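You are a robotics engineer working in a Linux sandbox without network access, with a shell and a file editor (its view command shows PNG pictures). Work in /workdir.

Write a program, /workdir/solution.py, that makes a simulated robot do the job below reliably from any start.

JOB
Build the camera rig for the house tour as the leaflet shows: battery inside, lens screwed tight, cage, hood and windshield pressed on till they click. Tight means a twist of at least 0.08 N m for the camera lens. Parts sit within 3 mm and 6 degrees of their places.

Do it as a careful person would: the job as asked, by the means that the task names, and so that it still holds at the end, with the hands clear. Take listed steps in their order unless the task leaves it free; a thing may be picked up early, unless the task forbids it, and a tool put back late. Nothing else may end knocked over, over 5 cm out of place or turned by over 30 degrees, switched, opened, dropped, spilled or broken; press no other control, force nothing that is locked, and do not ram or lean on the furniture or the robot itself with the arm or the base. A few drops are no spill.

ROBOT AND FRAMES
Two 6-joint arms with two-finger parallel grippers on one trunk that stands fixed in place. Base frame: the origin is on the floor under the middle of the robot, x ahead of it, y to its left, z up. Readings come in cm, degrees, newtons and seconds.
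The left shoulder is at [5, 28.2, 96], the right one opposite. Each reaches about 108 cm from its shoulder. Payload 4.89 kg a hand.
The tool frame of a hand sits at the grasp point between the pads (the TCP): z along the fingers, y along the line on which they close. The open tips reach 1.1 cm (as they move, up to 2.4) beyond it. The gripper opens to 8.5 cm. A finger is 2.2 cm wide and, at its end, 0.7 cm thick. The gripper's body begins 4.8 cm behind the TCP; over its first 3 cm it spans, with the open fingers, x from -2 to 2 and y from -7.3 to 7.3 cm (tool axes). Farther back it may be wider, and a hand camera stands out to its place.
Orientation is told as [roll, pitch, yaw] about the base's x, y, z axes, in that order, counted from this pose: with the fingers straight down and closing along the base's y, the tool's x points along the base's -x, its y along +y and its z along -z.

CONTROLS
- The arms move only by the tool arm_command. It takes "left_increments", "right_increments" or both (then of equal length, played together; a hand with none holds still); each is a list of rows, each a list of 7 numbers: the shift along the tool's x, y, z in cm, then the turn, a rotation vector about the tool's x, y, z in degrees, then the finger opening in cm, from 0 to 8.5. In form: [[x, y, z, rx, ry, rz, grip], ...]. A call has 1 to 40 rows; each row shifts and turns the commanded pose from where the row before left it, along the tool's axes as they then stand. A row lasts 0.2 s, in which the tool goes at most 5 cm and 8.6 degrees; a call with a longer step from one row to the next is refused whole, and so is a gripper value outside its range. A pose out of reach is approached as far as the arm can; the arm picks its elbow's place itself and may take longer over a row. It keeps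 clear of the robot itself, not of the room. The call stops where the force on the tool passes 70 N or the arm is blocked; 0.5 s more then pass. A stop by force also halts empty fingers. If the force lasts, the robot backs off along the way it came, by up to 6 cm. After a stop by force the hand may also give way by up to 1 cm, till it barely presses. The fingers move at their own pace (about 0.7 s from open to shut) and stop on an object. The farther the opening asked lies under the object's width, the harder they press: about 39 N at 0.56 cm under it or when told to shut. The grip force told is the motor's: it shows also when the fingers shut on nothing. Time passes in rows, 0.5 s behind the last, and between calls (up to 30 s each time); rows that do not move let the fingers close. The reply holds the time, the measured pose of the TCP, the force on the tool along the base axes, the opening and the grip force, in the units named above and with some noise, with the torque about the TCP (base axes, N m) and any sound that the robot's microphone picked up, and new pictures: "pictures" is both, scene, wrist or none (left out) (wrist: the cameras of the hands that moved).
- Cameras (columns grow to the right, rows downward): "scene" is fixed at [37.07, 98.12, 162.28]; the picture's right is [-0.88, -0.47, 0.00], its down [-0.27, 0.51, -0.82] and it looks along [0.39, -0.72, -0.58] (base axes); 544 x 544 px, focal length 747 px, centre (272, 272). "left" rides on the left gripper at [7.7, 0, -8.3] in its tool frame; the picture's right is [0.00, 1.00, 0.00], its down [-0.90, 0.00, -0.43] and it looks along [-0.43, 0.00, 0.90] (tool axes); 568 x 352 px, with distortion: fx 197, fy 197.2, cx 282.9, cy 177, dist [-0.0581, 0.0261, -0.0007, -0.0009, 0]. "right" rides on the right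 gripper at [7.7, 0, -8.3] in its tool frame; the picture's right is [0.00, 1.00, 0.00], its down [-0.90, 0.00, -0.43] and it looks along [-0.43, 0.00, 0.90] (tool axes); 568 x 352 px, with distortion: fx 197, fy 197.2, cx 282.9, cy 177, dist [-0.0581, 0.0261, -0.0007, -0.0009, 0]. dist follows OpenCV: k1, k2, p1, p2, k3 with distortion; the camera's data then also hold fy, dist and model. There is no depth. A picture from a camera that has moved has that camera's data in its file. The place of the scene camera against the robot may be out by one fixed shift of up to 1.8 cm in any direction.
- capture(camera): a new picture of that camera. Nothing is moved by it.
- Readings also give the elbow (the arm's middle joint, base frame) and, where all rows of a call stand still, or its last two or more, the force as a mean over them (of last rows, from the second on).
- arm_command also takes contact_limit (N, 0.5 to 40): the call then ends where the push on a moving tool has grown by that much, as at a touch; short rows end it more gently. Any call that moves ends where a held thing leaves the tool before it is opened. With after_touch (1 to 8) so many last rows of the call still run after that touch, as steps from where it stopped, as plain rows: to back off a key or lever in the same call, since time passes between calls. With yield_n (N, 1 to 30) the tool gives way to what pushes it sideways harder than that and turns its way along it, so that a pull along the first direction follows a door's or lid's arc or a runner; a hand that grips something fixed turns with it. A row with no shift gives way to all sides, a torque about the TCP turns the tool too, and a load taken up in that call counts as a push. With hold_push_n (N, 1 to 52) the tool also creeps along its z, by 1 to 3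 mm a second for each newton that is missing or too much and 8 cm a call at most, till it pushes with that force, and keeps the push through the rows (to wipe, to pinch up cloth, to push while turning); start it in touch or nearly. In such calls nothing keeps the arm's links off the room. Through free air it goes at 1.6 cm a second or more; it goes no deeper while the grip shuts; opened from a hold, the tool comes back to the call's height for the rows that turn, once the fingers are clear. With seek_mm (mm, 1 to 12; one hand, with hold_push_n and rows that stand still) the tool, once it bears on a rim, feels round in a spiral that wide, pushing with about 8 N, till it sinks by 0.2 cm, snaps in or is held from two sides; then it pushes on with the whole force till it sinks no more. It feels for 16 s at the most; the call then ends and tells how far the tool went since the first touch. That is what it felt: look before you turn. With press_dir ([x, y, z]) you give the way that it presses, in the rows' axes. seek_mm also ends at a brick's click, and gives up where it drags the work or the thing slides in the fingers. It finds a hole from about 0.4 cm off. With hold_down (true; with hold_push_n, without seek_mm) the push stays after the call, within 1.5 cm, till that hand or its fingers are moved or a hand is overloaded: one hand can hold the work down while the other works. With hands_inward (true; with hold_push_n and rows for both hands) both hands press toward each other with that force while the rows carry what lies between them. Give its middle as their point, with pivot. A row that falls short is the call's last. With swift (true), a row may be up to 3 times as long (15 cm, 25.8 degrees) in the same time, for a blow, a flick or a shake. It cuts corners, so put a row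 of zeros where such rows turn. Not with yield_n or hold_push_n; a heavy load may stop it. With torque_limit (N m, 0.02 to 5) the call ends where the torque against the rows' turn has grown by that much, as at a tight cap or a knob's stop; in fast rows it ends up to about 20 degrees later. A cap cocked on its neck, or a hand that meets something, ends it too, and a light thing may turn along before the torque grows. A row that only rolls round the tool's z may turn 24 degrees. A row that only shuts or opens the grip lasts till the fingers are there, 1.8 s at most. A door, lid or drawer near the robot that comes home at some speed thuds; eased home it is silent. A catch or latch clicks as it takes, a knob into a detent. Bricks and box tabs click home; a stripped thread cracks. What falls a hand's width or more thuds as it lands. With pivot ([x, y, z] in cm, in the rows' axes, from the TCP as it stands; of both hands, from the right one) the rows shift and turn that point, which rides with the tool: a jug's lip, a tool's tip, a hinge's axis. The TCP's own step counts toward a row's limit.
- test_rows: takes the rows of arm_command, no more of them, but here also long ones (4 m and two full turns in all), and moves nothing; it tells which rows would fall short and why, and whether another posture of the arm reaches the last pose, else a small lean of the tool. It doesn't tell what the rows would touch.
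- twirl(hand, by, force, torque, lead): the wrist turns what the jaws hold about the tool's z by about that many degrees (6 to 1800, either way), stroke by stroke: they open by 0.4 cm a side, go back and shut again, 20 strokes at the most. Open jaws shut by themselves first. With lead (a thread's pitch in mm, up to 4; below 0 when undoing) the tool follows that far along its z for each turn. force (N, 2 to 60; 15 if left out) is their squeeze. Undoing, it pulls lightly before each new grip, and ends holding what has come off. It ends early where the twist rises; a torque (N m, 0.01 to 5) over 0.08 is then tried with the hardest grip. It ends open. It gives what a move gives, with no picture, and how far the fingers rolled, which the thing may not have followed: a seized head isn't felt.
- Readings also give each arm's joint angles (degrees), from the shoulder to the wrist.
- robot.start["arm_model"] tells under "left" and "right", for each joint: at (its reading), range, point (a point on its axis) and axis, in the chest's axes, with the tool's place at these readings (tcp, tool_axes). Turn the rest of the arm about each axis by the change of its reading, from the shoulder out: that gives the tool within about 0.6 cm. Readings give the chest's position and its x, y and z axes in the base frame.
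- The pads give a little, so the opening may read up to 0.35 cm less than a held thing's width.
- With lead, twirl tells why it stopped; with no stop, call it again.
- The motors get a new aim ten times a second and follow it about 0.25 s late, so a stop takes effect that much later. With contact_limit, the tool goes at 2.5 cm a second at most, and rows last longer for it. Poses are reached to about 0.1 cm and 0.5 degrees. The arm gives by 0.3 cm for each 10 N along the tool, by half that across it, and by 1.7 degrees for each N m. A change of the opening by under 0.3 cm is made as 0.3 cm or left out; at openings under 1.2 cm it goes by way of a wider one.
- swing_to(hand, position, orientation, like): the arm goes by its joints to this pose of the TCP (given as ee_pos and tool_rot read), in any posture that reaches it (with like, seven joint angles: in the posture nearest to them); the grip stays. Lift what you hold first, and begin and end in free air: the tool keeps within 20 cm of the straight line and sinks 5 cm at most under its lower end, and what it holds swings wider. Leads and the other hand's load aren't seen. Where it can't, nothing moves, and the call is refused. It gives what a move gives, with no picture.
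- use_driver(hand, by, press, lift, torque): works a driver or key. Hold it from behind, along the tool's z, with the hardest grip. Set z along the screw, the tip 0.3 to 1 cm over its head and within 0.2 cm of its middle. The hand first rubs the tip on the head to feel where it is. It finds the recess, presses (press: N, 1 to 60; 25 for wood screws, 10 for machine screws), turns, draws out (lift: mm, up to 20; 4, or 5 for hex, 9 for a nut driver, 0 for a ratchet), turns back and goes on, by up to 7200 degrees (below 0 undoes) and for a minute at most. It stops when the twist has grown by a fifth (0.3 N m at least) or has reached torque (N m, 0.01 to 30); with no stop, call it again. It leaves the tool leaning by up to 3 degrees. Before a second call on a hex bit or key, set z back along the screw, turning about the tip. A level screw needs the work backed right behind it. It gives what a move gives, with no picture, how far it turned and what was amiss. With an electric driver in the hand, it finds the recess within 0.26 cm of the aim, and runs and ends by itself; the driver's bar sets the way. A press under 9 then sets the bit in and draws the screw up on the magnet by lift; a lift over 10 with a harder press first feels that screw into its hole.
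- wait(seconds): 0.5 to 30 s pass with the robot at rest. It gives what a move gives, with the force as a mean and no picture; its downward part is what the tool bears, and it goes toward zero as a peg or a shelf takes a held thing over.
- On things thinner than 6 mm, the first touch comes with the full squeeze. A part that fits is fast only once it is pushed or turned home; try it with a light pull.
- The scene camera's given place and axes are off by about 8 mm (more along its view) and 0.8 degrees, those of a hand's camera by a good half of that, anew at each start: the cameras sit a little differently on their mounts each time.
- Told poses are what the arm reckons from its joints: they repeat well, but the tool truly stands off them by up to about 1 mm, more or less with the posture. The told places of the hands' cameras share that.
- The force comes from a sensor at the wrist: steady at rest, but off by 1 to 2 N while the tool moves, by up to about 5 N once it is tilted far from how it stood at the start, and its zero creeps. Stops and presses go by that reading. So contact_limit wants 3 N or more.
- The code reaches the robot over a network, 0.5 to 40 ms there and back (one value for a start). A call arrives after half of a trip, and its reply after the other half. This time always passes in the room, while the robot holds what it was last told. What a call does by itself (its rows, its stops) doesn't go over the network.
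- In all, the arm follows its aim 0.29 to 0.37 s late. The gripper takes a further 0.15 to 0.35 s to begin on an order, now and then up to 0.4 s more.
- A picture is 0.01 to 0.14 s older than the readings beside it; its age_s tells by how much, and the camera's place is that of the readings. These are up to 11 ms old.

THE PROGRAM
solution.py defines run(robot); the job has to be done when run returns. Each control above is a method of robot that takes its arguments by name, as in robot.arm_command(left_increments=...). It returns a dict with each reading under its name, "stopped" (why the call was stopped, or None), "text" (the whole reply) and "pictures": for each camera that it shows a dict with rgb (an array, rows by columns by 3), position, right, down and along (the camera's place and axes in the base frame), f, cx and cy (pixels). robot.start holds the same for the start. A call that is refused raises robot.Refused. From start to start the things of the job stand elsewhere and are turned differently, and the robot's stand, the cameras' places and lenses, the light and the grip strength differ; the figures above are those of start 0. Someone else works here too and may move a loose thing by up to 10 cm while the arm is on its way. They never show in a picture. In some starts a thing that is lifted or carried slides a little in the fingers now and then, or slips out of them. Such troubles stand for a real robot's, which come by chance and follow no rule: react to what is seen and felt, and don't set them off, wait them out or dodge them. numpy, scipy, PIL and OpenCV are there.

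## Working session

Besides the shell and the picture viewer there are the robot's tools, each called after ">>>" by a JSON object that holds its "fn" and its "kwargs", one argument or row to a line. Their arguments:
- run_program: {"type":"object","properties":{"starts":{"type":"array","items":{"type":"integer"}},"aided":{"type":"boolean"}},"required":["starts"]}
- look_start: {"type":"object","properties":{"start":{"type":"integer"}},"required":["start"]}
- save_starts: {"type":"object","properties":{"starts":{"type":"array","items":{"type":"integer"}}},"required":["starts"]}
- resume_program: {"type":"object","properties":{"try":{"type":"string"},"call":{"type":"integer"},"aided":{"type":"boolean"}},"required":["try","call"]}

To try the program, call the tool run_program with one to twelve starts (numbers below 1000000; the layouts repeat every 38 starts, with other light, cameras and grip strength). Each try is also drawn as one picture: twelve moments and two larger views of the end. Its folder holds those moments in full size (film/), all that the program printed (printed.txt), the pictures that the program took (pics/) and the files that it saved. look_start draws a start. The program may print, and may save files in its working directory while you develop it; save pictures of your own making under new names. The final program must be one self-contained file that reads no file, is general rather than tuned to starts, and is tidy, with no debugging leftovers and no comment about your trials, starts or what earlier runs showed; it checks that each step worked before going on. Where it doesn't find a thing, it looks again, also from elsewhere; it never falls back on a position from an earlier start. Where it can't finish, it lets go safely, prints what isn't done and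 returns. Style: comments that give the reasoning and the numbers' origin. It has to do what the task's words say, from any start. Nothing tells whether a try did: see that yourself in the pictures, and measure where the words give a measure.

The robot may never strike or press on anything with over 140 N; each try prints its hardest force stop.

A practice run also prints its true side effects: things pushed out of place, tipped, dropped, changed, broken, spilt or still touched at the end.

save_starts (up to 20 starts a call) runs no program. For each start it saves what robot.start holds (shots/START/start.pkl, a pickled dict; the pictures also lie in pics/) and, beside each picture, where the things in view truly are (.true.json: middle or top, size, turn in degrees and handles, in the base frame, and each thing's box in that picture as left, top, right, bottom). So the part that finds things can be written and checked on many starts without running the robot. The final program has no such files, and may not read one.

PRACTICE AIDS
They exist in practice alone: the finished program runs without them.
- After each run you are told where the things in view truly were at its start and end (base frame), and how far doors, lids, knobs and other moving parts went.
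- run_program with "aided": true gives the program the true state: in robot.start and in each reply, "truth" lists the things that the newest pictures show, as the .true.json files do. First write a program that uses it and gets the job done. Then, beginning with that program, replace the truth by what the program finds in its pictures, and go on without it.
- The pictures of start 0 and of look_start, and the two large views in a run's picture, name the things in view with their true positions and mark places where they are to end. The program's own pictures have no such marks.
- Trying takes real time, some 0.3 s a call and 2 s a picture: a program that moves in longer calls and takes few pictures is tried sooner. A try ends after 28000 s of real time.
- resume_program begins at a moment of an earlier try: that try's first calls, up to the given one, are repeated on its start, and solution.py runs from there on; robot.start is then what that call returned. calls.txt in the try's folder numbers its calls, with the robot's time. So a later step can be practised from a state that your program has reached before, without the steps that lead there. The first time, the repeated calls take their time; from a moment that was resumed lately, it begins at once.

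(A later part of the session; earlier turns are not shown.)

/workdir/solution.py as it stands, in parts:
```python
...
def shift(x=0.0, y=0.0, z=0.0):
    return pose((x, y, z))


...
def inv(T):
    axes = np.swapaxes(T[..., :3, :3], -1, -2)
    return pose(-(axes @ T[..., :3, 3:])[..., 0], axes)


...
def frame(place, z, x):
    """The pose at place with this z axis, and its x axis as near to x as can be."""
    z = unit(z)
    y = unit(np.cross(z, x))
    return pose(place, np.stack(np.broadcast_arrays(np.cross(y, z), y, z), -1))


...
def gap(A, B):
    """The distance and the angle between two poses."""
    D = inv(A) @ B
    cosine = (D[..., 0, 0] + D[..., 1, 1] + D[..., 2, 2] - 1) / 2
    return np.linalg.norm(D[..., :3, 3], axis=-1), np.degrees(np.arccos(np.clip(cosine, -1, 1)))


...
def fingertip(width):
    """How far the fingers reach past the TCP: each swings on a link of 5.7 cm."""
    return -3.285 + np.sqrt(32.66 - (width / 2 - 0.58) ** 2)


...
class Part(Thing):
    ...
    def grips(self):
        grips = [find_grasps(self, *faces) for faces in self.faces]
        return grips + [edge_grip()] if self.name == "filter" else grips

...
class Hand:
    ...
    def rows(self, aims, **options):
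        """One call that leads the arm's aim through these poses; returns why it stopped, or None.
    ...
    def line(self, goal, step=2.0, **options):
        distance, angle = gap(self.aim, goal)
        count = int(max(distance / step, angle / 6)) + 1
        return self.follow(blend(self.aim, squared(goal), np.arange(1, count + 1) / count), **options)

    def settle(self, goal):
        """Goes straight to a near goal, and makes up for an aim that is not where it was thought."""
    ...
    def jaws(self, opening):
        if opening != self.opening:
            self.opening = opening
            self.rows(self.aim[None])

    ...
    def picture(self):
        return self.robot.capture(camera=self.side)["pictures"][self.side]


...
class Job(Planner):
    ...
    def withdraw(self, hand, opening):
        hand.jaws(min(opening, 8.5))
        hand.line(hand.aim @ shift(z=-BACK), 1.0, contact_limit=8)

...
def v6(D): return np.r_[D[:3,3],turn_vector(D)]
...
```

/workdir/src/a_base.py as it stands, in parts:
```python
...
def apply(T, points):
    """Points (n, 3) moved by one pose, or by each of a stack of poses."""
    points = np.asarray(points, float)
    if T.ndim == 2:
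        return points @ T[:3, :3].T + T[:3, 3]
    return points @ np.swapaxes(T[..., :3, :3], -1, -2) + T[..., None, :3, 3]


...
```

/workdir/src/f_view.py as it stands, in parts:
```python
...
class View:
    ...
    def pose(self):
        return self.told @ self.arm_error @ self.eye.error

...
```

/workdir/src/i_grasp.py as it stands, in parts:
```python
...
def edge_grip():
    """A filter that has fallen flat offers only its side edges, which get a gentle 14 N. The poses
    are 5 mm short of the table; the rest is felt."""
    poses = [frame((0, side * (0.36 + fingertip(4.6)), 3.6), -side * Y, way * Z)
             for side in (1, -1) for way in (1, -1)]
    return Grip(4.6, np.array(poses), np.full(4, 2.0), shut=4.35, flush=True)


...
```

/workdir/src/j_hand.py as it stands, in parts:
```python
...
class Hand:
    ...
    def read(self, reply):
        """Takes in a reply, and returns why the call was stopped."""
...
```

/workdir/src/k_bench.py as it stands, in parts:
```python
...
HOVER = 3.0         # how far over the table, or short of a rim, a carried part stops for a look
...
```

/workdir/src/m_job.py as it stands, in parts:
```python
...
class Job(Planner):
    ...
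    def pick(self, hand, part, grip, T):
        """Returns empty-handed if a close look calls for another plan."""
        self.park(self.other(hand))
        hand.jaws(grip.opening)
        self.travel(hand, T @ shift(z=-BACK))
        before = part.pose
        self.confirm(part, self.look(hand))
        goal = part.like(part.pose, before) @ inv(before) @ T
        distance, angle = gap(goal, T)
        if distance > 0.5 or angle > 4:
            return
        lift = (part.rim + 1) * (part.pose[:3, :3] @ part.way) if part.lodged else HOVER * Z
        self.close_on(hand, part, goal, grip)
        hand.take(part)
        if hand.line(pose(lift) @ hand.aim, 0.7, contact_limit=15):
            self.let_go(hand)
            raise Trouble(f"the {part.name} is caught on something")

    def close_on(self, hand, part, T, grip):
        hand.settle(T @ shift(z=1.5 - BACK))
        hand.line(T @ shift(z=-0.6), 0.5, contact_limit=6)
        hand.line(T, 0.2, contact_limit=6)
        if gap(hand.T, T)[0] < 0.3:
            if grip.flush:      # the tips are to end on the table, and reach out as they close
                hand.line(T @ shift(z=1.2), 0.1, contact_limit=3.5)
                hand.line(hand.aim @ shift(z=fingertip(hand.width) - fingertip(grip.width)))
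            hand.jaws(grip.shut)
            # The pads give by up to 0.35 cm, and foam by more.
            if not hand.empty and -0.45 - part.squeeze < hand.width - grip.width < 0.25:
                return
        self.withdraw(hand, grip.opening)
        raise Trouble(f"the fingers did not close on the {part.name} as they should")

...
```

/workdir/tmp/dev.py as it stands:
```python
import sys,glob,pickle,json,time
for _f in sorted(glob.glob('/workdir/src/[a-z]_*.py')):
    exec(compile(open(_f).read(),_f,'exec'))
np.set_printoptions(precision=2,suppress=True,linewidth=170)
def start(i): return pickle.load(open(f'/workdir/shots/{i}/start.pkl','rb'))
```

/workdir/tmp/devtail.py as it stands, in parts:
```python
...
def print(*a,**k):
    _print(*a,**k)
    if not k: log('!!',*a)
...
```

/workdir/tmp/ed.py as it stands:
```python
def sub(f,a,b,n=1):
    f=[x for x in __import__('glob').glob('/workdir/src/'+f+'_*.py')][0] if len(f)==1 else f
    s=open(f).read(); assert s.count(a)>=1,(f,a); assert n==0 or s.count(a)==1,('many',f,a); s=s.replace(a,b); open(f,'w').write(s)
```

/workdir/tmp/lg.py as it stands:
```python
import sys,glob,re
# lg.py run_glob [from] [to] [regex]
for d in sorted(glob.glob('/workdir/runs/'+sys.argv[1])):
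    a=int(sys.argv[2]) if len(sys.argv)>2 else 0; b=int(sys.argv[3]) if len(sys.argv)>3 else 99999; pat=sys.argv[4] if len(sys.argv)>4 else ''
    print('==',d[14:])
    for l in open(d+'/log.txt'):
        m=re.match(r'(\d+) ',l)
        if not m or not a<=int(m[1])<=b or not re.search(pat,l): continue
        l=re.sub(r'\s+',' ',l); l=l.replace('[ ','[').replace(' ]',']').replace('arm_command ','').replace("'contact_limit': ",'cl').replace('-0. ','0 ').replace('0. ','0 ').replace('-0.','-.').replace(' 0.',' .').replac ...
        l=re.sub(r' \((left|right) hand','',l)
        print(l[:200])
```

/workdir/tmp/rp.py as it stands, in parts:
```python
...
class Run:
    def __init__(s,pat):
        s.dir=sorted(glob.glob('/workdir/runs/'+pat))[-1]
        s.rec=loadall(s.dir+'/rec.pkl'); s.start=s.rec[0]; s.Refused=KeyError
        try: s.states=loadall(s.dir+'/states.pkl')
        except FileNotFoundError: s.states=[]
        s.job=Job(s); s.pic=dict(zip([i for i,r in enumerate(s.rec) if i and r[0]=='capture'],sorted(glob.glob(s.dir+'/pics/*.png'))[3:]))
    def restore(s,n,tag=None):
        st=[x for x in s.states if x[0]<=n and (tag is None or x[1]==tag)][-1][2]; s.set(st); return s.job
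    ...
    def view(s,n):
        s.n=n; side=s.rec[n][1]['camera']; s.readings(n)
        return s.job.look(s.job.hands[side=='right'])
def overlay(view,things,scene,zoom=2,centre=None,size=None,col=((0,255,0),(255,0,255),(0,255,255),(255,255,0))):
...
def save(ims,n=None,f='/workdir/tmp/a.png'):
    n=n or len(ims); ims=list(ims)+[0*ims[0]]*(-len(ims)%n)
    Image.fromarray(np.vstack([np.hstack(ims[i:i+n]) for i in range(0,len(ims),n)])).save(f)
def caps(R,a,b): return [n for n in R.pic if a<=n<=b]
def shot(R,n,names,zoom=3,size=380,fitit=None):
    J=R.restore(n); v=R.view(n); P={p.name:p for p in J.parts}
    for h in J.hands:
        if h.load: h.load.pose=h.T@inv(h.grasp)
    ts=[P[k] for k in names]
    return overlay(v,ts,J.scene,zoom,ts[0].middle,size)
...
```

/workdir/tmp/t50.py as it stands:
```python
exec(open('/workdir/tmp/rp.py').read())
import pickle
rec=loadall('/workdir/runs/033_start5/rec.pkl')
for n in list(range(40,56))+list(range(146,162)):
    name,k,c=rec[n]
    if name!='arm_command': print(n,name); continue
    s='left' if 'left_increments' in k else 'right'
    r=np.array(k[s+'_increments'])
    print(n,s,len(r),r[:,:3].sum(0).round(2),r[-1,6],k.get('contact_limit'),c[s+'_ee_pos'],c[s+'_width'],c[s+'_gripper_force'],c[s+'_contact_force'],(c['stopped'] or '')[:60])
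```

```bash
cd /workdir && cat >> tmp/t50.py <<'E'
for n in (48,49,50,100,101,102,154,155,156):
    name,k,c=rec[n]; print(n,c['right_tool_rot'],c['right_ee_pos'],c['right_width'],c['right_gripper_force'],c['right_contact_force'],c['right_ft_torque'])
E
python tmp/t50.py | tail -9; cat src/g_fit.py | head -80; ls runs/033_start5; cat runs/033_start5/printed.txt | tail
```

```text
48 [-1.1, 0.5, -57.2] [71.47, -36.34, 76.73] 6.0 0.1 [0.2, 0.0, 1.1] [-0.01, 0.03, 0.01]
49 [-1.1, 0.5, -57.2] [71.43, -36.31, 76.97] 6.0 0.1 [0.5, 0.2, 0.5] [-0.02, 0.04, 0.01]
50 [-1.2, 0.5, -57.2] [71.44, -36.3, 77.15] 4.44 1.0 [0.5, 0.3, 3.9] [-0.06, 0.08, 0.0]
100 [-1.7, 0.3, -56.6] [71.43, -36.29, 76.76] 6.04 0.0 [0.2, -0.2, 1.4] [0.06, 0.02, 0.02]
101 [-1.7, 0.3, -56.6] [71.43, -36.28, 77.0] 6.04 0.1 [0.4, -0.1, 0.4] [0.03, 0.04, 0.02]
102 [-1.8, 0.3, -56.6] [71.47, -36.26, 77.17] 4.36 0.6 [1.1, 0.6, 3.5] [-0.03, 0.14, 0.01]
154 [-0.7, -0.1, -56.8] [71.4, -36.38, 76.7] 6.04 0.1 [0.2, 0.0, 1.4] [-0.01, 0.09, 0.02]
155 [-0.8, -0.1, -56.8] [71.39, -36.37, 76.92] 6.04 0.1 [0.7, -0.1, 0.3] [0.05, 0.1, 0.02]
156 [-1.1, -0.4, -56.4] [71.45, -36.36, 77.18] 4.4 2.3 [1.0, 0.4, 5.2] [-0.01, 0.21, 0.0]


# ----------------------------------------------------------------------------------------------
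# Fine fitting: things and cameras are moved till the models' edges lie on those in the pictures
# ----------------------------------------------------------------------------------------------

class Freedom:
    """A way in which some things may be off together: sigma holds how far, in cm along and in
    degrees about the axes of the pivot."""

    def __init__(self, things, pivot, sigma):
        self.things, self.pivot, self.sigma = things, pivot.copy(), np.array(sigma, float)
        self.moved = np.zeros(6)

    def move(self, step):
        self.moved += step
        D = self.pivot @ small_move(step) @ inv(self.pivot)
        self.pivot = squared(D @ self.pivot)
        for thing in self.things:
            thing.pose = squared(D @ thing.pose)


def small_move(step):
    return pose(step[..., :3]) @ turn(step[..., 3:])


def loose(thing, cm=1.0, degrees=10.0):
    return Freedom([thing], thing.pose @ pose(thing.shape.middle), [cm] * 3 + [degrees] * 3)


def standing(things, cm=1.0, degrees=10.0):
    """Flat on the table: free to slide and turn, but hardly to lift or lean."""
    return Freedom(things, things[0].pose, [cm, cm, 0.01, 0.05, 0.05, degrees])


def first_hit(eye, rays, bulk, things):
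    """Along each ray: the distance to the robot's bulk or to one of the things, and its paint."""
    depth, paint = bulk.cast(eye, rays), np.full(len(rays), ROOM)
    for thing in things:
        back = inv(thing.pose)
        distance, _, hit = thing.shape.cast(apply(back, eye), rays @ back[:3, :3].T)
        paint, depth = np.where(distance < depth, hit, paint), np.minimum(distance, depth)
    return depth, paint


class Edges:
    """The edge points of one shape that one view should show, and the change of tone at each."""

    def __init__(self, view, shape, T, bulk, others):
        eye, self.view = view.pose[:3, 3], view
        distance = np.linalg.norm(apply(T, shape.middle) - eye)
        step = 1 + int(distance / 25) + int(shape.radius / 12)      # about 3 pixels apart
        points, across, paints, normals = shape.outline(apply(inv(T), eye), step)
        # An edge needs two free pixels on either side.
        aside = across * 2 * distance / view.eye.focal[0]
        rays = apply(T, np.vstack([points - aside, points + aside])) - eye
        depth, behind = first_hit(eye, unit(rays), bulk, others)
        seen = (depth > np.linalg.norm(rays, axis=1) - 0.1).reshape(2, -1).all(0)
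        seen &= view.eye.inside(view.project(apply(T, points)), 5)
        lit = np.where(paints < 0, 0, np.clip(normals @ T[2, :3], 0, 1) - 0.4)
        paints = np.where(paints < 0, behind.reshape(2, -1), paints)
        tones = MEAN_TONES[paints] + lit[..., None] * LIT
        change = (tones[1] - tones[0]) * ~np.isin(paints, (ROOM, PAPER)).any(0)[:, None]
        self.points, self.across, self.change = points[seen], across[seen], change[seen]

    def measure(self, T, sigma):
        """For each point: how many pixels across the edge the picture has it, how clearly, and
        how the point's pixel would follow a shift in the base frame."""
        points, view = apply(T, self.points), self.view
        pixels = view.project(points)
        slope = np.stack([view.project(points + 1e-3 * e) - pixels for e in (X, Y, Z)], -1) / 1e-3
        across = self.across @ T[:3, :3].T
        along = unit((slope @ np.cross(across, points - view.pose[:3, 3])[..., None])[..., 0])
        normal = along[:, ::-1] * [1, -1]
        normal *= np.sign((normal[:, None] @ slope @ across[..., None])[:, 0])
        offsets = np.arange(-3 * sigma - 1.5, 3 * sigma + 1.51, 0.5)
        line = (pixels[:, None] + offsets[:, None] * normal[:, None]).astype(np.float32)
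        profile = np.mean([cv2.remap(view.image, line + np.float32(k * along[:, None]), None,
                                     cv2.INTER_CUBIC, borderMode=cv2.BORDER_REPLICATE)
                           for k in (-1, 0, 1)], 0)
calls.txt
film
film.png
log.txt
pics
printed.txt
rec.pkl
solution.py
states.pkl
Looking again, since the fingers did not close on the filter as they should.
Looking again, since the fingers did not close on the filter as they should.
Looking again, since the filter has slipped out of the right hand.
Looking again, since the filter has slipped out of the right hand.
Giving up, since the fingers did not close on the filter as they should.
Not done: filter, microphone, windshield
calls 271 965s cpu 99s
```

```bash
cd /workdir && cat > tmp/t51.py <<'E'
exec(open('/workdir/tmp/rp.py').read())
R=Run('033_start5')
ims=[]
for n in (44,96,150):
    ims.append(shot(R,n,['filter'],4,520))
    J=R.job; print(J.parts[7].pose.round(2), J.boards[1].pose[:3,3])
save(ims,3)
E
python tmp/t51.py
```

```text
[[  0.84   0.04   0.54  69.34]
 [  0.54   0.02  -0.84 -33.31]
 [ -0.04   1.    -0.    74.87]
 [  0.     0.     0.     1.  ]] [ 80.97 -35.52  73.97]
[[  0.84   0.04   0.54  69.32]
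 [  0.54   0.02  -0.84 -33.25]
 [ -0.05   1.    -0.01  74.87]
 [  0.     0.     0.     1.  ]] [ 80.95 -35.48  73.97]
[[  0.84   0.01   0.55  69.3 ]
 [  0.55   0.01  -0.84 -33.28]
 [ -0.02   1.     0.    74.87]
 [  0.     0.     0.     1.  ]] [ 80.94 -35.49  73.96]
```

View /workdir/tmp/a.png

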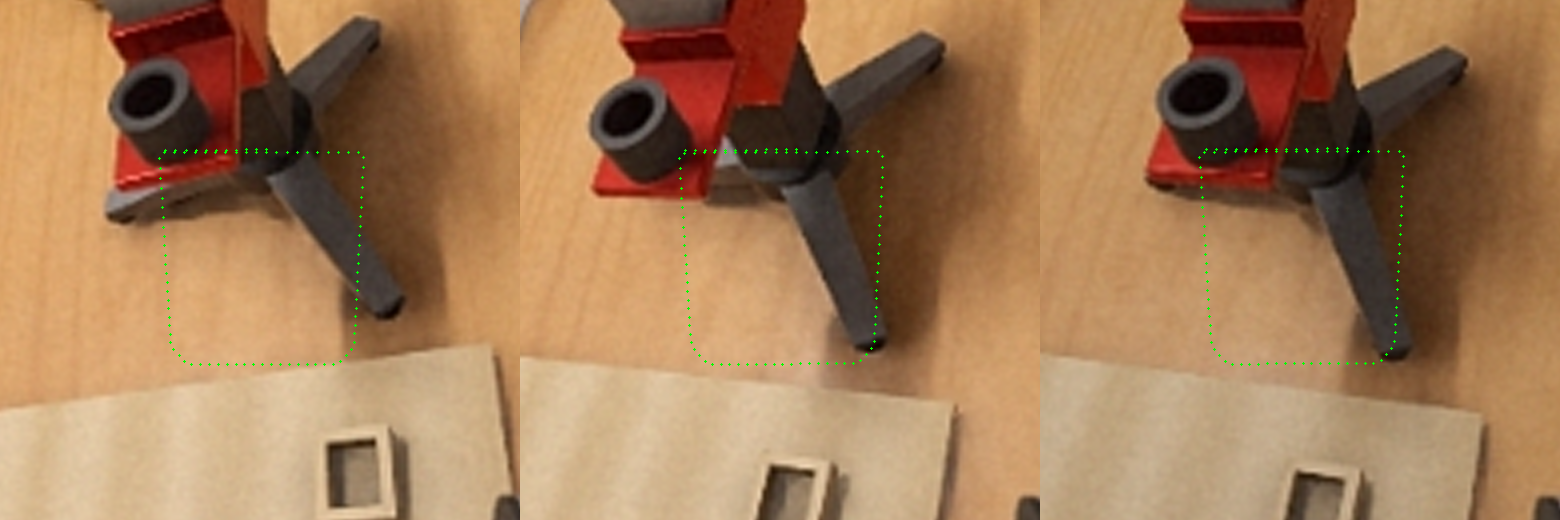

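```bash
cd /workdir && ls runs/033_start5/pics | head -8; ls runs/033_start5/pics/*.png | wc -l; python - <<'E'
exec(open('/workdir/tmp/rp.py').read())
R=Run('033_start5'); print(sum(1 for r in R.rec[1:] if r[0]=='capture'))
E
sed -i "s#s.job=Job(s); s.pic=dict(zip(\[i for i,r in enumerate(s.rec) if i and r\[0\]=='capture'\],sorted(glob.glob(s.dir+'/pics/\*.png'))\[3:\]))#s.job=Job(s); s.pic=dict(zip([i for i,r in enumerate(s.rec) if i and r[0]=='capture'][::-1],sorted(glob.glob(s.dir+'/pics/*.png'))[::-1])); s.pic=dict(sorted(s.pic.items()))#" tmp/rp.py; grep -n "s.pic=" tmp/rp.py; python tmp/t51.py >/dev/null
```

```text
373_left.json
373_left.png
375_left.json
375_left.png
377_left.json
377_left.png
379_left.json
379_left.png
95
95
15:        s.job=Job(s); s.pic=dict(zip([i for i,r in enumerate(s.rec) if i and r[0]=='capture'][::-1],sorted(glob.glob(s.dir+'/pics/*.png'))[::-1])); s.pic=dict(sorted(s.pic.items()))
```

View /workdir/tmp/a.png

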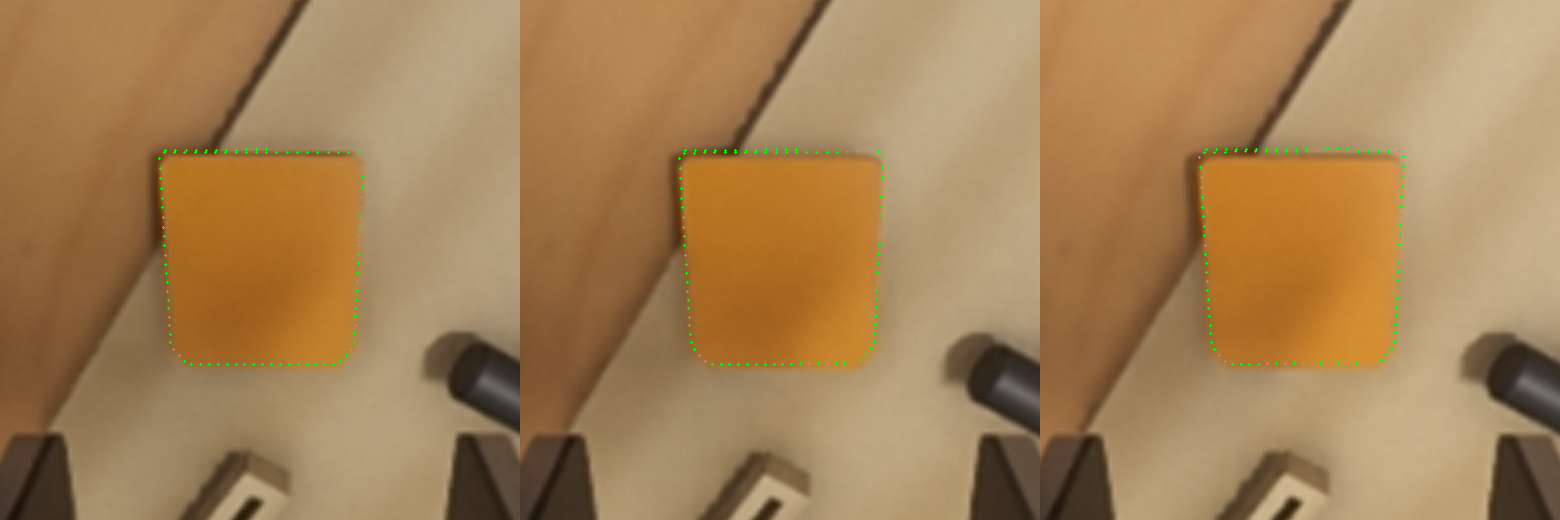

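```bash
cd /workdir && cat tmp/build.py; sed -n '1,3p;323,328p;366,372p' runs/033_start5/calls.txt | cut -c1-150
```

```text
import sys,glob
s=''.join(open(f).read() for f in sorted(glob.glob('/workdir/src/[a-z]_*.py')))
if 'dev' in sys.argv: s+='\n\n'+open('/workdir/tmp/devtail.py').read()
if len(sys.argv)>2: s=s.replace('RESUME=None','RESUME=(%r,%s)'%(sys.argv[2],sys.argv[3]))
open('/workdir/solution.py','w').write(s); compile(s,'s','exec'); print(s.count('\n'),'lines')
1 2.2 s arm_command
2 5.1 s arm_command
3 5.1 s capture
323 813.9 s arm_command
324 817.6 s arm_command
325 820.3 s arm_command
326 823.1 s arm_command
327 825.2 s arm_command
328 825.2 s capture
366 900.7 s capture
367 916.7 s arm_command
368 920.6 s arm_command
369 920.6 s capture
370 921.8 s arm_command
371 924.4 s arm_command
372 925.9 s arm_command
```

```bash
cd /workdir && python tmp/build.py dev 033_start5 44 && cat >> solution.py <<'E'

def _run(robot):
    job=Job(robot); L,Rh=job.hands; gel=job.parts[7]; h=Rh
    c=gel.middle; ax=gel.pose[:3,0]*[1,1,0]
    # helper looks from low
    G=gel.grips[-1]; T=(gel.pose@G.poses); T=T[gap(T,h.T)[1].argmin()]
    T=frame(T[:3,3],-Z,T[:3,0])
    def st(tag):
        r=robot.wait(seconds=0.5); h.read(r)
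        print(tag,'z %.2f w %.2f pinch %.1f'%(h.T[2,3],h.width,h.pinch),r['right_tool_rot'],r['right_contact_force'],r['right_ft_torque'],'tip %.2f'%(h.T[2,3]-fingertip(h.width)))
    h.jaws(5.4); h.settle(T@shift(z=-0.3)); st('over')
    for trial,extra in enumerate((0.0,-0.08)):
        h.line(T@shift(z=1.2),0.1,contact_limit=3.5); st('touch')
        z0=h.aim@shift(z=fingertip(h.width))
        for w in (5.0,4.7,4.4,4.1):
            h.opening=w; h.rows(np.array([z0@shift(z=-fingertip(max(w,4.5))-extra)]*2)); st('w%.1f'%w)
        h.picture()
        h.line(shift(z=1.0)@h.aim,0.3); st('lift'); h.picture()
        h.line(shift(z=-0.9)@h.aim,0.3); h.jaws(5.4); h.settle(T@shift(z=-0.3))
E
```

```text
2453 lines
```

>>> {"fn": "resume_program", "kwargs": {
  "try": "033_start5",
  "call": 369
}}

```text
start 5: the program ran to its end; ended at 966 s after 37 calls; force stops 0; side effects: none; picture: runs/034_start5/film.png
truly, at the start (base frame, cm): tripod grip middle [78.5, -5.3, 79.0], turned -6.0 degrees; battery pack middle [76.0, 19.0, 77.9], turned 15.0 degrees; video camera middle [65.3, 11.0, 76.3], turned 56.0 degrees; video light middle [96.4, -44.0, 77.2], turned 105.0 degrees; light filter middle [73.9, -43.0, 77.4], turned -90.0 degrees; microphone middle [75.5, -34.9, 78.8], turned -66.0 degrees; camera cage middle [92.7, 21.3, 77.4], turned 113.0 degrees; camera lens middle [95.0, -29.6, 75.9], turned -38.0 degrees; lens hood middle [66.4, -31.1, 75.0], turned -57.0 degrees; foam windshield middle [88.4, -18.8, 75.7], turned 10.0 degrees; parts board middle [81.0, -35.5, 75.2], turned -90.0 degrees; parts board middle [81.0, 21.5, 75.0], turned -90.0 degrees
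truly, at the end (base frame, cm): tripod grip middle [78.9, -0.7, 79.0], turned -91.0 degrees; video camera middle [76.6, -0.6, 89.0], turned -91.0 degrees; video light middle [76.5, -7.6, 89.4], turned -91.0 degrees; light filter middle [70.9, -35.5, 74.9], turned 33.0 degrees; microphone middle [80.1, -34.4, 75.9], turned -86.0 degrees; camera cage middle [76.8, -0.7, 85.4], turned -91.0 degrees; camera lens middle [73.7, -0.6, 89.6], turned 89.0 degrees; lens hood middle [71.8, -0.6, 89.6], turned -91.0 degrees; foam windshield middle [88.4, -18.8, 75.7], turned 10.0 degrees; parts board middle [81.0, -35.5, 75.2], turned -90.0 degrees
over z 77.60 w 5.40 pinch 0.2 [-0.3, -0.1, -57.2] [0.4, 0.1, 0.9] [0.0, 0.06, 0.02] tip 75.58
touch z 76.79 w 5.40 pinch 0.0 [-0.1, -0.1, -57.1] [0.2, 0.2, 1.1] [-0.01, 0.05, 0.03] tip 74.77
w5.0 z 76.90 w 5.00 pinch 0.0 [-0.1, -0.1, -57.1] [0.4, 0.2, 0.5] [-0.03, 0.04, 0.02] tip 74.80
w4.7 z 76.93 w 4.67 pinch 0.1 [-0.1, -0.1, -57.1] [0.3, 0.1, 1.3] [0.02, 0.03, 0.02] tip 74.78
w4.4 z 76.94 w 4.60 pinch 6.8 [0.0, -0.1, -57.1] [0.6, 0.1, 1.1] [0.04, 0.04, 0.01] tip 74.78
w4.1 z 76.95 w 4.60 pinch 18.6 [0.0, -0.1, -57.1] [0.4, -0.2, 0.7] [0.03, 0.04, 0.01] tip 74.79
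lift z 77.91 w 4.60 pinch 18.3 [0.0, -0.1, -57.1] [0.6, 0.3, -0.3] [-0.02, 0.06, 0.0] tip 75.75
touch z 76.78 w 5.40 pinch 0.0 [0.0, -0.1, -57.1] [0.2, 0.3, 0.6] [-0.03, 0.01, 0.02] tip 74.76
w5.0 z 76.87 w 5.04 pinch 0.3 [0.0, -0.1, -57.2] [0.8, -1.0, 2.2] [-0.03, 0.08, 0.03] tip 74.78
w4.7 z 76.92 w 4.72 pinch 0.2 [0.0, 0.0, -57.2] [0.7, 0.7, 1.8] [0.01, 0.08, 0.03] tip 74.77
w4.4 z 76.94 w 4.60 pinch 5.4 [0.0, 0.0, -57.2] [-0.1, 0.3, 3.6] [0.0, 0.07, 0.0] tip 74.78
w4.1 z 76.95 w 4.60 pinch 18.4 [0.0, 0.0, -57.2] [0.3, 0.5, 3.5] [-0.04, 0.07, 0.04] tip 74.79
lift z 77.83 w 4.60 pinch 18.0 [0.0, 0.0, -57.2] [0.6, 0.0, 0.0] [0.01, 0.08, 0.02] tip 75.67
calls 37 68s cpu 2s
```

```bash
cd /workdir && cat > tmp/e1.py <<'E'
exec(open('/workdir/tmp/ed.py').read())
sub('m','''        lift = (part.rim + 1) * (part.pose[:3, :3] @ part.way) if part.lodged else HOVER * Z
''','''        if grip.flush:      # a lean of one degree would lift a tip by a third of the edge's height
            goal = frame(goal[:3, 3], -Z, goal[:3, 0])
        lift = (part.rim + 1) * (part.pose[:3, :3] @ part.way) if part.lodged else HOVER * Z
''')
sub('m','''            if grip.flush:      # the tips are to end on the table, and reach out as they close
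                hand.line(T @ shift(z=1.2), 0.1, contact_limit=3.5)
                hand.line(hand.aim @ shift(z=fingertip(hand.width) - fingertip(grip.width)))
''','''            if grip.flush:      # the tips feel the table, then slide along it step by step
                hand.line(T @ shift(z=1.2), 0.1, contact_limit=3.5)
                tips = hand.aim @ shift(z=fingertip(hand.width))
                for hand.opening in grip.width + np.array([0.8, 0.4, 0.1, -0.2]):
                    hand.rows(np.array([tips @ shift(z=-fingertip(hand.opening))] * 2))
''')
sub('i','which get a gentle 14 N','which get a gentle 18 N')
sub('i','shut=4.35','shut=4.1')
E
python tmp/e1.py && python tmp/build.py dev 032_start5 325
```

```text
2457 lines
```

>>> {"fn": "resume_program", "kwargs": {
  "try": "032_start5",
  "call": 325
}}

```text
start 5: the program ran to its end; ended at 1512 s after 306 calls; force stops 0; side effects: none; picture: runs/035_start5/film.png
truly, at the start (base frame, cm): tripod grip middle [78.5, -5.3, 79.0], turned -6.0 degrees; battery pack middle [76.0, 19.0, 77.9], turned 15.0 degrees; video camera middle [65.3, 11.0, 76.3], turned 56.0 degrees; video light middle [96.4, -44.0, 77.2], turned 105.0 degrees; light filter middle [73.9, -43.0, 77.4], turned -90.0 degrees; microphone middle [75.5, -34.9, 78.8], turned -66.0 degrees; camera cage middle [92.7, 21.3, 77.4], turned 113.0 degrees; camera lens middle [95.0, -29.6, 75.9], turned -38.0 degrees; lens hood middle [66.4, -31.1, 75.0], turned -57.0 degrees; foam windshield middle [88.4, -18.8, 75.7], turned 10.0 degrees; parts board middle [81.0, -35.5, 75.2], turned -90.0 degrees; parts board middle [81.0, 21.5, 75.0], turned -90.0 degrees
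truly, at the end (base frame, cm): tripod grip middle [78.9, -0.7, 79.0], turned -91.0 degrees; video camera middle [76.6, -0.6, 89.0], turned -91.0 degrees; video light middle [76.5, -7.6, 89.4], turned -91.0 degrees; light filter middle [75.5, -7.6, 91.4], turned 89.0 degrees; microphone middle [76.9, 6.0, 90.3], turned -101.0 degrees; camera cage middle [76.8, -0.7, 85.4], turned -91.0 degrees; camera lens middle [73.7, -0.6, 89.6], turned 89.0 degrees; lens hood middle [71.8, -0.6, 89.6], turned -91.0 degrees; foam windshield middle [76.9, 6.0, 93.3], turned 66.0 degrees; parts board middle [81.0, -35.5, 75.2], turned -90.0 degrees
Looking again, since the windshield does not sit as it should.
Looking again, since the windshield is not found.
Looking again, since the windshield is not found.
Done.
calls 306 518s cpu 155s
```

```bash
cd /workdir && python tmp/lg.py '035*' 0 400 | cut -c1-200 | head -70
```

```text
== 035_start5
41 SEATED battery 
41 SEATED cage 
41 SEATED camera [-.04 .05 -.05 .09 .03 .11] .82 g0.9 [-.06 .07 -.07 .52 .34 .14] .81 g0.9 
41 SEATED lens 
41 SEATED hood 
41 SEATED light [.04 .05 -.07 .04 .07 .13] .82 g1.4 [.04 .06 -.09 .08 .06 .12] .83 g1.3 
41 UNSEATED filter [-.04 -.04 .01 .02 -.03 -.12] .34 g-2.8 [-.01 .09 3.76 1.53 .66 .23] .37 g-2.8 
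41 find filter .66 [70.79 -35.53 74.86] [-.03 1. -.02] 
41 find microphone .83 [80.12 -34.44 75.94] [-.17 .98 .] 
41 plan filter right w4.6 lean 2 final 70s 
44 confirm [0 .02 .04 -.49 .14 .57] .84 
48 > r {cl3.5} [.1, .0, 1.4] [row 12] 
53 closed filter 4.6 
54 plan filter right held final 86s 
58 load [.1 -.05 .05 .13 .07 1.16] .85 host [.07 .02 -.06 .01 -.02 -.33] .93 rel [.15 .06 7.06 -.06 -.13 1.45] 
61 load [.07 .1 -.07 -.3 .09 -.01] .82 host [.08 .03 -.08 0 -.02 -.24] .89 rel [.1 .14 4.3 -.39 -.03 .11] 
63 at [-.03 .02 1.99 -.29 0 .01] 
67 SEATED filter [0 -.04 -.04 .01 -.02 .05] .94 g0.0 [-.02 .1 -.11 1.03 -.27 .06] .94 g0.1 
67 plan microphone right w1.6 lean 16 final 111s 
71 confirm [.04 0 .08 .05 -.05 -.] .82 
75 closed microphone 1.59 
76 plan microphone right held final 122s 
80 load [.11 .12 0 1.45 .66 -.01] .85 host [.08 0 -.05 .05 -.05 .16] .90 rel [.25 .22 4.77 1.66 .68 -.] 
83 load [.02 .07 -.04 .28 .09 .] .78 host [.05 .01 -.03 .08 -.04 .15] .91 rel [.06 .06 2.09 .6 .03 -.] 
85 > r {cl7} [1.5, 1.7, -4.3] [row 21] 
85 at [.01 .02 -.03 -.01 -.03 -.] 
89 SEATED microphone [0 -.02 -.03 .04 -.03 .] .82 g0.2 [-.01 .05 -.05 .7 -.04 .] .82 g0.2 
89 plan windshield right w3.4 lean 13 final 147s 
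95 confirm [-.02 .01 .16 .5 -.22 .41] .83 
99 closed windshield 2.44 
100 plan windshield right held final 161s 
104 load [.03 .08 -.04 -.08 -1.22 -.] .67 host [.01 -.04 -.07 -.01 -.03 -.25] .82 rel [-.03 .15 6.92 -.15 -1.16 -.] 
107 load [.01 -.11 .02 -.35 -.9 .] .69 host [-.01 .01 -.03 0 -.02 -.13] .82 rel [.01 -.03 4.29 -.4 -.87 .] 
109 > r {cl4} [1.6, 1.9, -4.4] [row 8] 
109 at [-.06 .11 3.74 -.05 .12 .] 
113 UNSEATED windshield [.06 -.03 0 -.03 .01 .] .32 g-1.0 [.3 .04 2.44 1.95 -1.14 .] .34 g-.1 
113 !! Looking again, since the windshield does not sit as it should. 
162 SEATED battery 
162 SEATED cage 
162 SEATED camera [-.03 .05 -.04 .16 .03 .08] .80 g0.8 [-.03 .08 -.06 .7 .14 .23] .80 g0.9 
162 SEATED lens 
162 SEATED hood 
162 SEATED light [.05 .04 -.03 .06 .1 .06] .82 g0.5 [.06 .05 -.05 .17 .11 .02] .82 g0.5 
162 SEATED filter [-.01 0 -.05 0 -.05 -.02] .81 g0.7 [-.05 .04 -.11 .27 .25 .25] .85 g0.6 
162 SEATED microphone [.03 .01 -.02 -.04 .04 -.] .63 g0.8 [.04 -.01 -.03 -.21 -.1 -.] .62 g0.8 
162 UNSEATED windshield [.01 -.03 .01 -.03 0 .] .30 g-1.1 [.02 -.02 2.19 .29 -2.83 -.] .35 g-.4 
162 find windshield .00 [58.96 -54. 76.35] [.13 .91 -.4] 
162 !! Looking again, since the windshield is not found. 
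206 SEATED battery 
206 SEATED cage 
206 SEATED camera [-.03 .05 -.05 .16 .02 .05] .80 g0.8 [-.03 .08 -.07 .79 .15 .15] .79 g0.7 
206 SEATED lens 
206 SEATED hood 
206 SEATED light [.05 .04 -.03 .04 .08 .05] .80 g0.6 [.06 .05 -.05 .12 .05 -.01] .80 g0.6 
206 SEATED filter [-.01 .01 -.04 .01 -.05 -.03] .85 g0.7 [-.06 .01 -.1 -.09 .28 .25] .82 g0.7 
206 SEATED microphone [.03 .02 -.02 -.02 .04 .] .63 g0.7 [.04 -.01 -.04 -.32 -.09 .] .64 g0.7 
206 UNSEATED windshield [.02 -.01 .02 -.03 -.05 .] .29 g-1.0 [0 -.05 2.34 -2.21 -.86 -.] .38 g-.2 
206 find windshield .00 [66.29 -70.98 77.7] [-.01 .93 -.36] 
206 !! Looking again, since the windshield is not found. 
214 > l {} [.7, .3, .8] [heard: thud] 
251 SEATED battery 
251 SEATED cage 
251 SEATED camera [-.03 .05 -.04 .08 .05 .04] .81 g0.9 [-.04 .08 -.06 .56 .24 .08] .80 g0.9 
251 SEATED lens 
251 SEATED hood 
251 SEATED light [.06 .04 -.03 .05 .07 .07] .82 g0.6 [.07 .05 -.05 .18 .02 .04] .82 g0.7 
251 SEATED filter [-.01 0 -.04 .01 -.02 -.04] .87 g0.7 [-.07 -.06 -.09 -.81 .37 .3] .86 g0.8 
251 SEATED microphone [.03 0 -.03 -.06 .05 -.] .81 g0.6 [.04 -.07 -.05 -.63 -.05 .] .80 g0.6 
251 UNSEATED windshield [-.01 .01 0 -.04 0 .] .31 g-2.9 [-.14 .03 3.39 .27 -.58 -.] .40 g-2.8 
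```

```bash
cd /workdir && python tmp/lg.py '035*' 251 400 | cut -c1-200 | tail -28; cat > tmp/t51.py <<'E'
exec(open('/workdir/tmp/rp.py').read())
R=Run('035_start5')
print(caps(R,100,165))
ims=[]
for n in caps(R,104,113)+caps(R,150,162)[-4:]:
    J=R.restore(n); v=R.view(n); mic=J.parts[8]
    ims.append(overlay(v,[mic],[t for t in J.scene if t.name!='windshield'],3,apply(mic.pose,8*Z),380))
save(ims,4)
E
python tmp/t51.py
```

```text
251 SEATED filter [-.01 0 -.04 .01 -.02 -.04] .87 g0.7 [-.07 -.06 -.09 -.81 .37 .3] .86 g0.8 
251 SEATED microphone [.03 0 -.03 -.06 .05 -.] .81 g0.6 [.04 -.07 -.05 -.63 -.05 .] .80 g0.6 
251 UNSEATED windshield [-.01 .01 0 -.04 0 .] .31 g-2.9 [-.14 .03 3.39 .27 -.58 -.] .40 g-2.8 
251 find windshield .59 [70.64 8.07 76.09] [-.04 .96 .26] 
251 plan windshield left w3.4 lean 23 final 423s 
255 confirm [-.04 .06 -.08 .8 .26 5.75] .62 
259 closed windshield 2.44 
260 plan windshield left held final 440s 
264 load [.06 .14 .26 4.07 -1.61 -.02] .64 host [0 .01 -.07 0 -.07 .04] .81 rel [.1 .02 7.23 4.2 -1.51 .] 
267 load [-.02 -.13 .06 -3.86 2.28 -.05] .56 host [.04 -.03 -.06 0 -.04 .07] .88 rel [0 -.06 4.29 -3.92 2.26 .] 
269 > l {cl4} [1.1, .8, 1.7] [row 7] 
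269 at [.04 .03 3.88 .03 .26 .] 
273 load [-.02 .15 -.13 2.57 .34 .04] .55 host [.02 -.02 -.06 -.02 -.01 .05] .89 rel [0 .14 4.14 2.69 .61 .] 
275 > l {cl4} [.5, .3, 1.2] [row 8] 
275 at [.04 .03 3.72 .05 -.06 -.] 
279 SEATED windshield [.01 -.01 .02 .07 -.05 -.] .83 g1.5 [.02 .01 .05 .46 -.38 .] .84 g1.6 
286 > r {cl9.0} [.6, -.3, 1.2] [heard: snap, row 20] 
303 SEATED battery 
303 SEATED cage 
303 SEATED camera [-.03 .05 -.05 .2 -.02 -.01] .84 g0.9 [-.04 .09 -.08 .9 -.02 -.03] .82 g0.8 
303 SEATED lens 
303 SEATED hood 
303 SEATED light [.06 .03 -.03 .06 .05 .07] .82 g0.5 [.06 .04 -.04 .13 -.01 .04] .82 g0.5 
303 SEATED filter [-.01 0 -.05 0 -.04 -.02] .83 g0.7 [-.04 -.02 -.1 -.45 .09 .27] .82 g0.8 
303 SEATED microphone [0 .03 0 0 .01 -.] .82 g0.7 [.03 -.01 1.8 -.47 -.4 .] .69 g-.4 
303 SEATED windshield 
306 !! Done. 
306 !! calls 306 518s cpu 155s 
[103, 104, 106, 107, 112, 113, 120, 122, 124, 128, 130, 132, 134, 138, 140, 142, 144, 146, 148, 150, 153, 155, 158, 162, 165]
```

View /workdir/tmp/a.png

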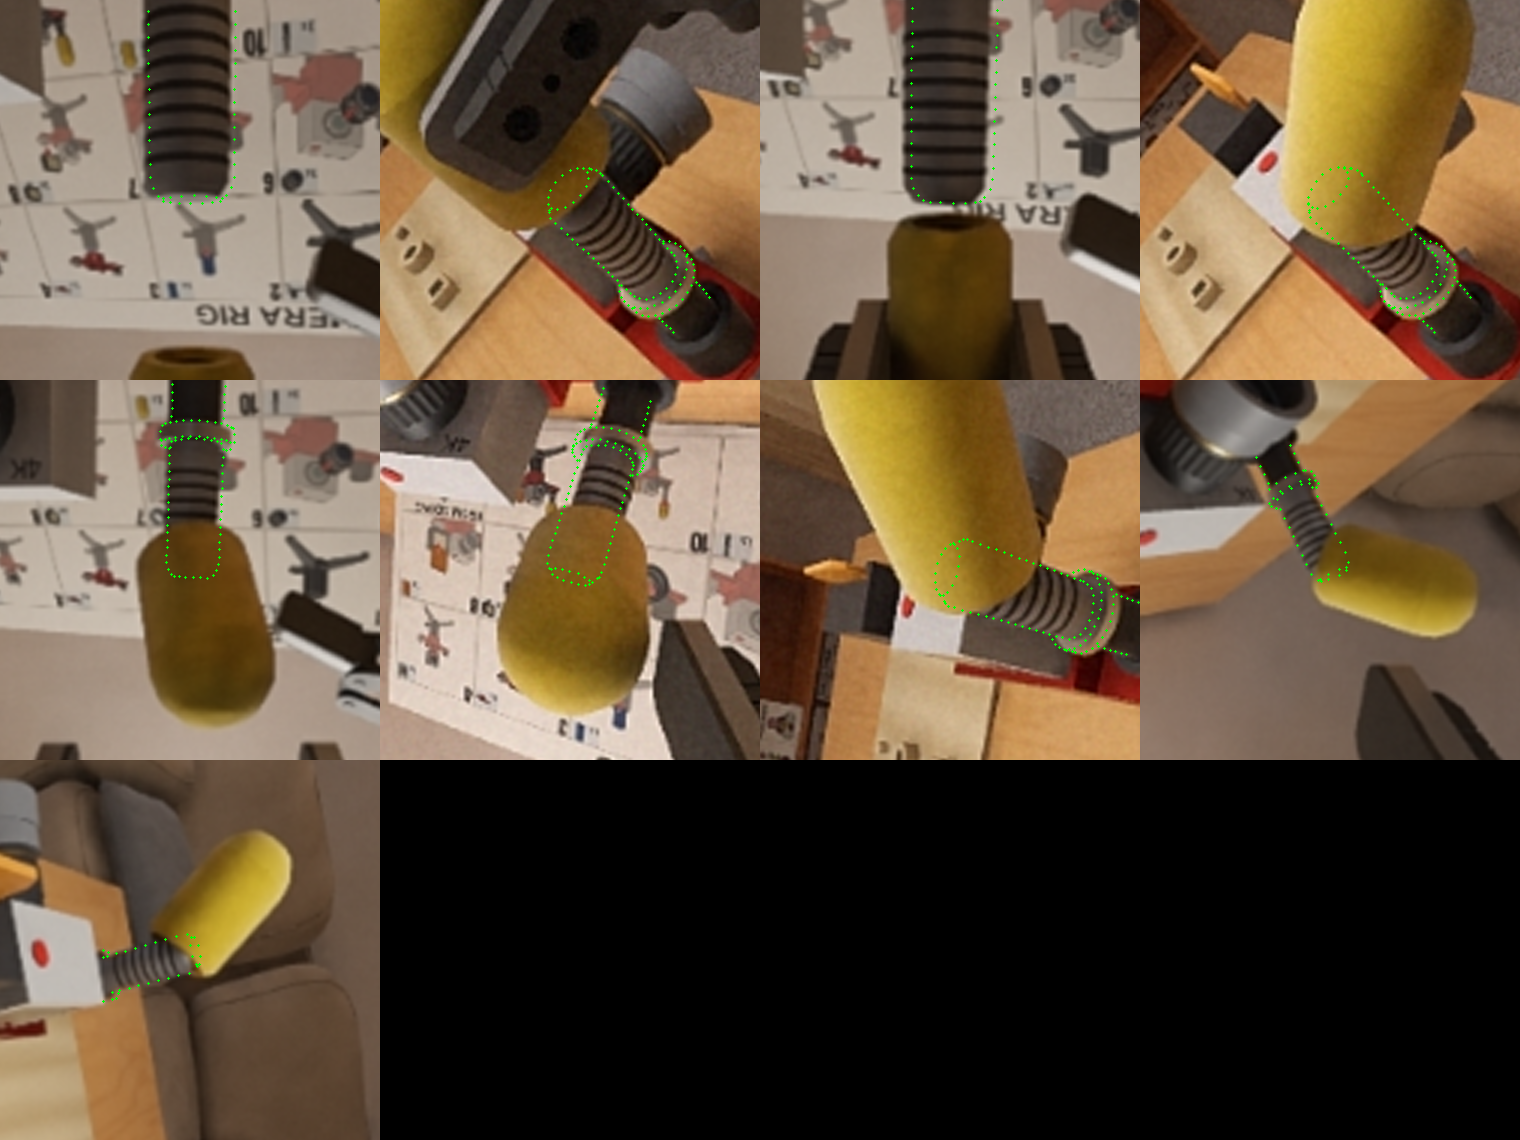

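```bash
cd /workdir && python tmp/build.py dev 035_start5 107 && cat >> solution.py <<'E'

def _run(robot):
    job=Job(robot); L,h=job.hands; w=job.parts[9]; mic=job.parts[8]
    seat=inv(mic.pose)@w.home
    def over(z,n=(0,0)): return mic.pose@seat@shift(n[0],n[1],z)@h.grasp
    def st(tag):
        r=robot.wait(seconds=0.5); h.read(r)
        print(tag,v6(inv(mic.pose@seat)@h.T@inv(h.grasp)),'w %.2f pinch %.1f'%(h.width,h.pinch),r['right_contact_force']); L.picture()
    h.settle(over(4.3)); st('over')
    h.line(over(3.38),0.13,contact_limit=4); st('touch')
    h.load=None
    for h.opening,d in ((2.7,3.45),(3.0,3.3),(3.3,2.9),(3.3,1.9)):
        print(h.line(over(d),0.13,contact_limit=4)); st('w')
    job.withdraw(h,4.8); st('off'); h.picture()
E
```

```text
2457 lines
```

>>> {"fn": "resume_program", "kwargs": {
  "try": "035_start5",
  "call": 432
}}

```text
start 5: the program ran to its end; ended at 1078 s after 23 calls; force stops 0; side effects: none; picture: runs/036_start5/film.png
truly, at the start (base frame, cm): tripod grip middle [78.5, -5.3, 79.0], turned -6.0 degrees; battery pack middle [76.0, 19.0, 77.9], turned 15.0 degrees; video camera middle [65.3, 11.0, 76.3], turned 56.0 degrees; video light middle [96.4, -44.0, 77.2], turned 105.0 degrees; light filter middle [73.9, -43.0, 77.4], turned -90.0 degrees; microphone middle [75.5, -34.9, 78.8], turned -66.0 degrees; camera cage middle [92.7, 21.3, 77.4], turned 113.0 degrees; camera lens middle [95.0, -29.6, 75.9], turned -38.0 degrees; lens hood middle [66.4, -31.1, 75.0], turned -57.0 degrees; foam windshield middle [88.4, -18.8, 75.7], turned 10.0 degrees; parts board middle [81.0, -35.5, 75.2], turned -90.0 degrees; parts board middle [81.0, 21.5, 75.0], turned -90.0 degrees
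truly, at the end (base frame, cm): tripod grip middle [78.9, -0.7, 79.0], turned -91.0 degrees; video camera middle [76.6, -0.6, 89.0], turned -91.0 degrees; video light middle [76.5, -7.6, 89.4], turned -91.0 degrees; light filter middle [75.5, -7.6, 91.4], turned 89.0 degrees; microphone middle [76.9, 6.0, 90.3], turned -99.0 degrees; camera cage middle [76.8, -0.7, 85.4], turned -91.0 degrees; camera lens middle [73.7, -0.6, 89.6], turned 89.0 degrees; lens hood middle [71.8, -0.6, 89.6], turned -91.0 degrees; foam windshield middle [76.9, 6.0, 93.4], turned -19.0 degrees; parts board middle [81.0, 21.5, 75.0], turned -90.0 degrees; leaflet middle [109.0, -7.0, 87.3], turned -90.0 degrees
over [ 0.04 -0.03  4.38  0.06  0.22 -0.04] w 2.44 pinch 3.1 [1.5, 2.0, -5.9]
touch [ 0.03 -0.03  3.93  0.06  0.22 -0.04] w 2.44 pinch 3.5 [1.5, 2.0, -5.3]
None
w [ 0.03 -0.01  3.45 -0.04  0.24  0.06] w 2.76 pinch 1.6 [1.7, 1.7, -3.9]
None
w [ 0.04 -0.02  3.34 -0.04  0.24  0.06] w 3.08 pinch 0.3 [1.7, 1.9, -5.6]
None
w [ 0.01 -0.04  2.87 -0.04  0.24  0.06] w 3.40 pinch 0.9 [1.5, 2.0, -5.5]
None
w [-0.01 -0.06  1.9  -0.04  0.24  0.06] w 3.40 pinch 0.5 [1.7, 2.1, -5.3]
off [ 1.82  6.48  3.69 -0.04  0.24 -0.04] w 4.80 pinch 0.2 [2.2, 1.6, -5.7]
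calls 23 138s cpu 1s
```

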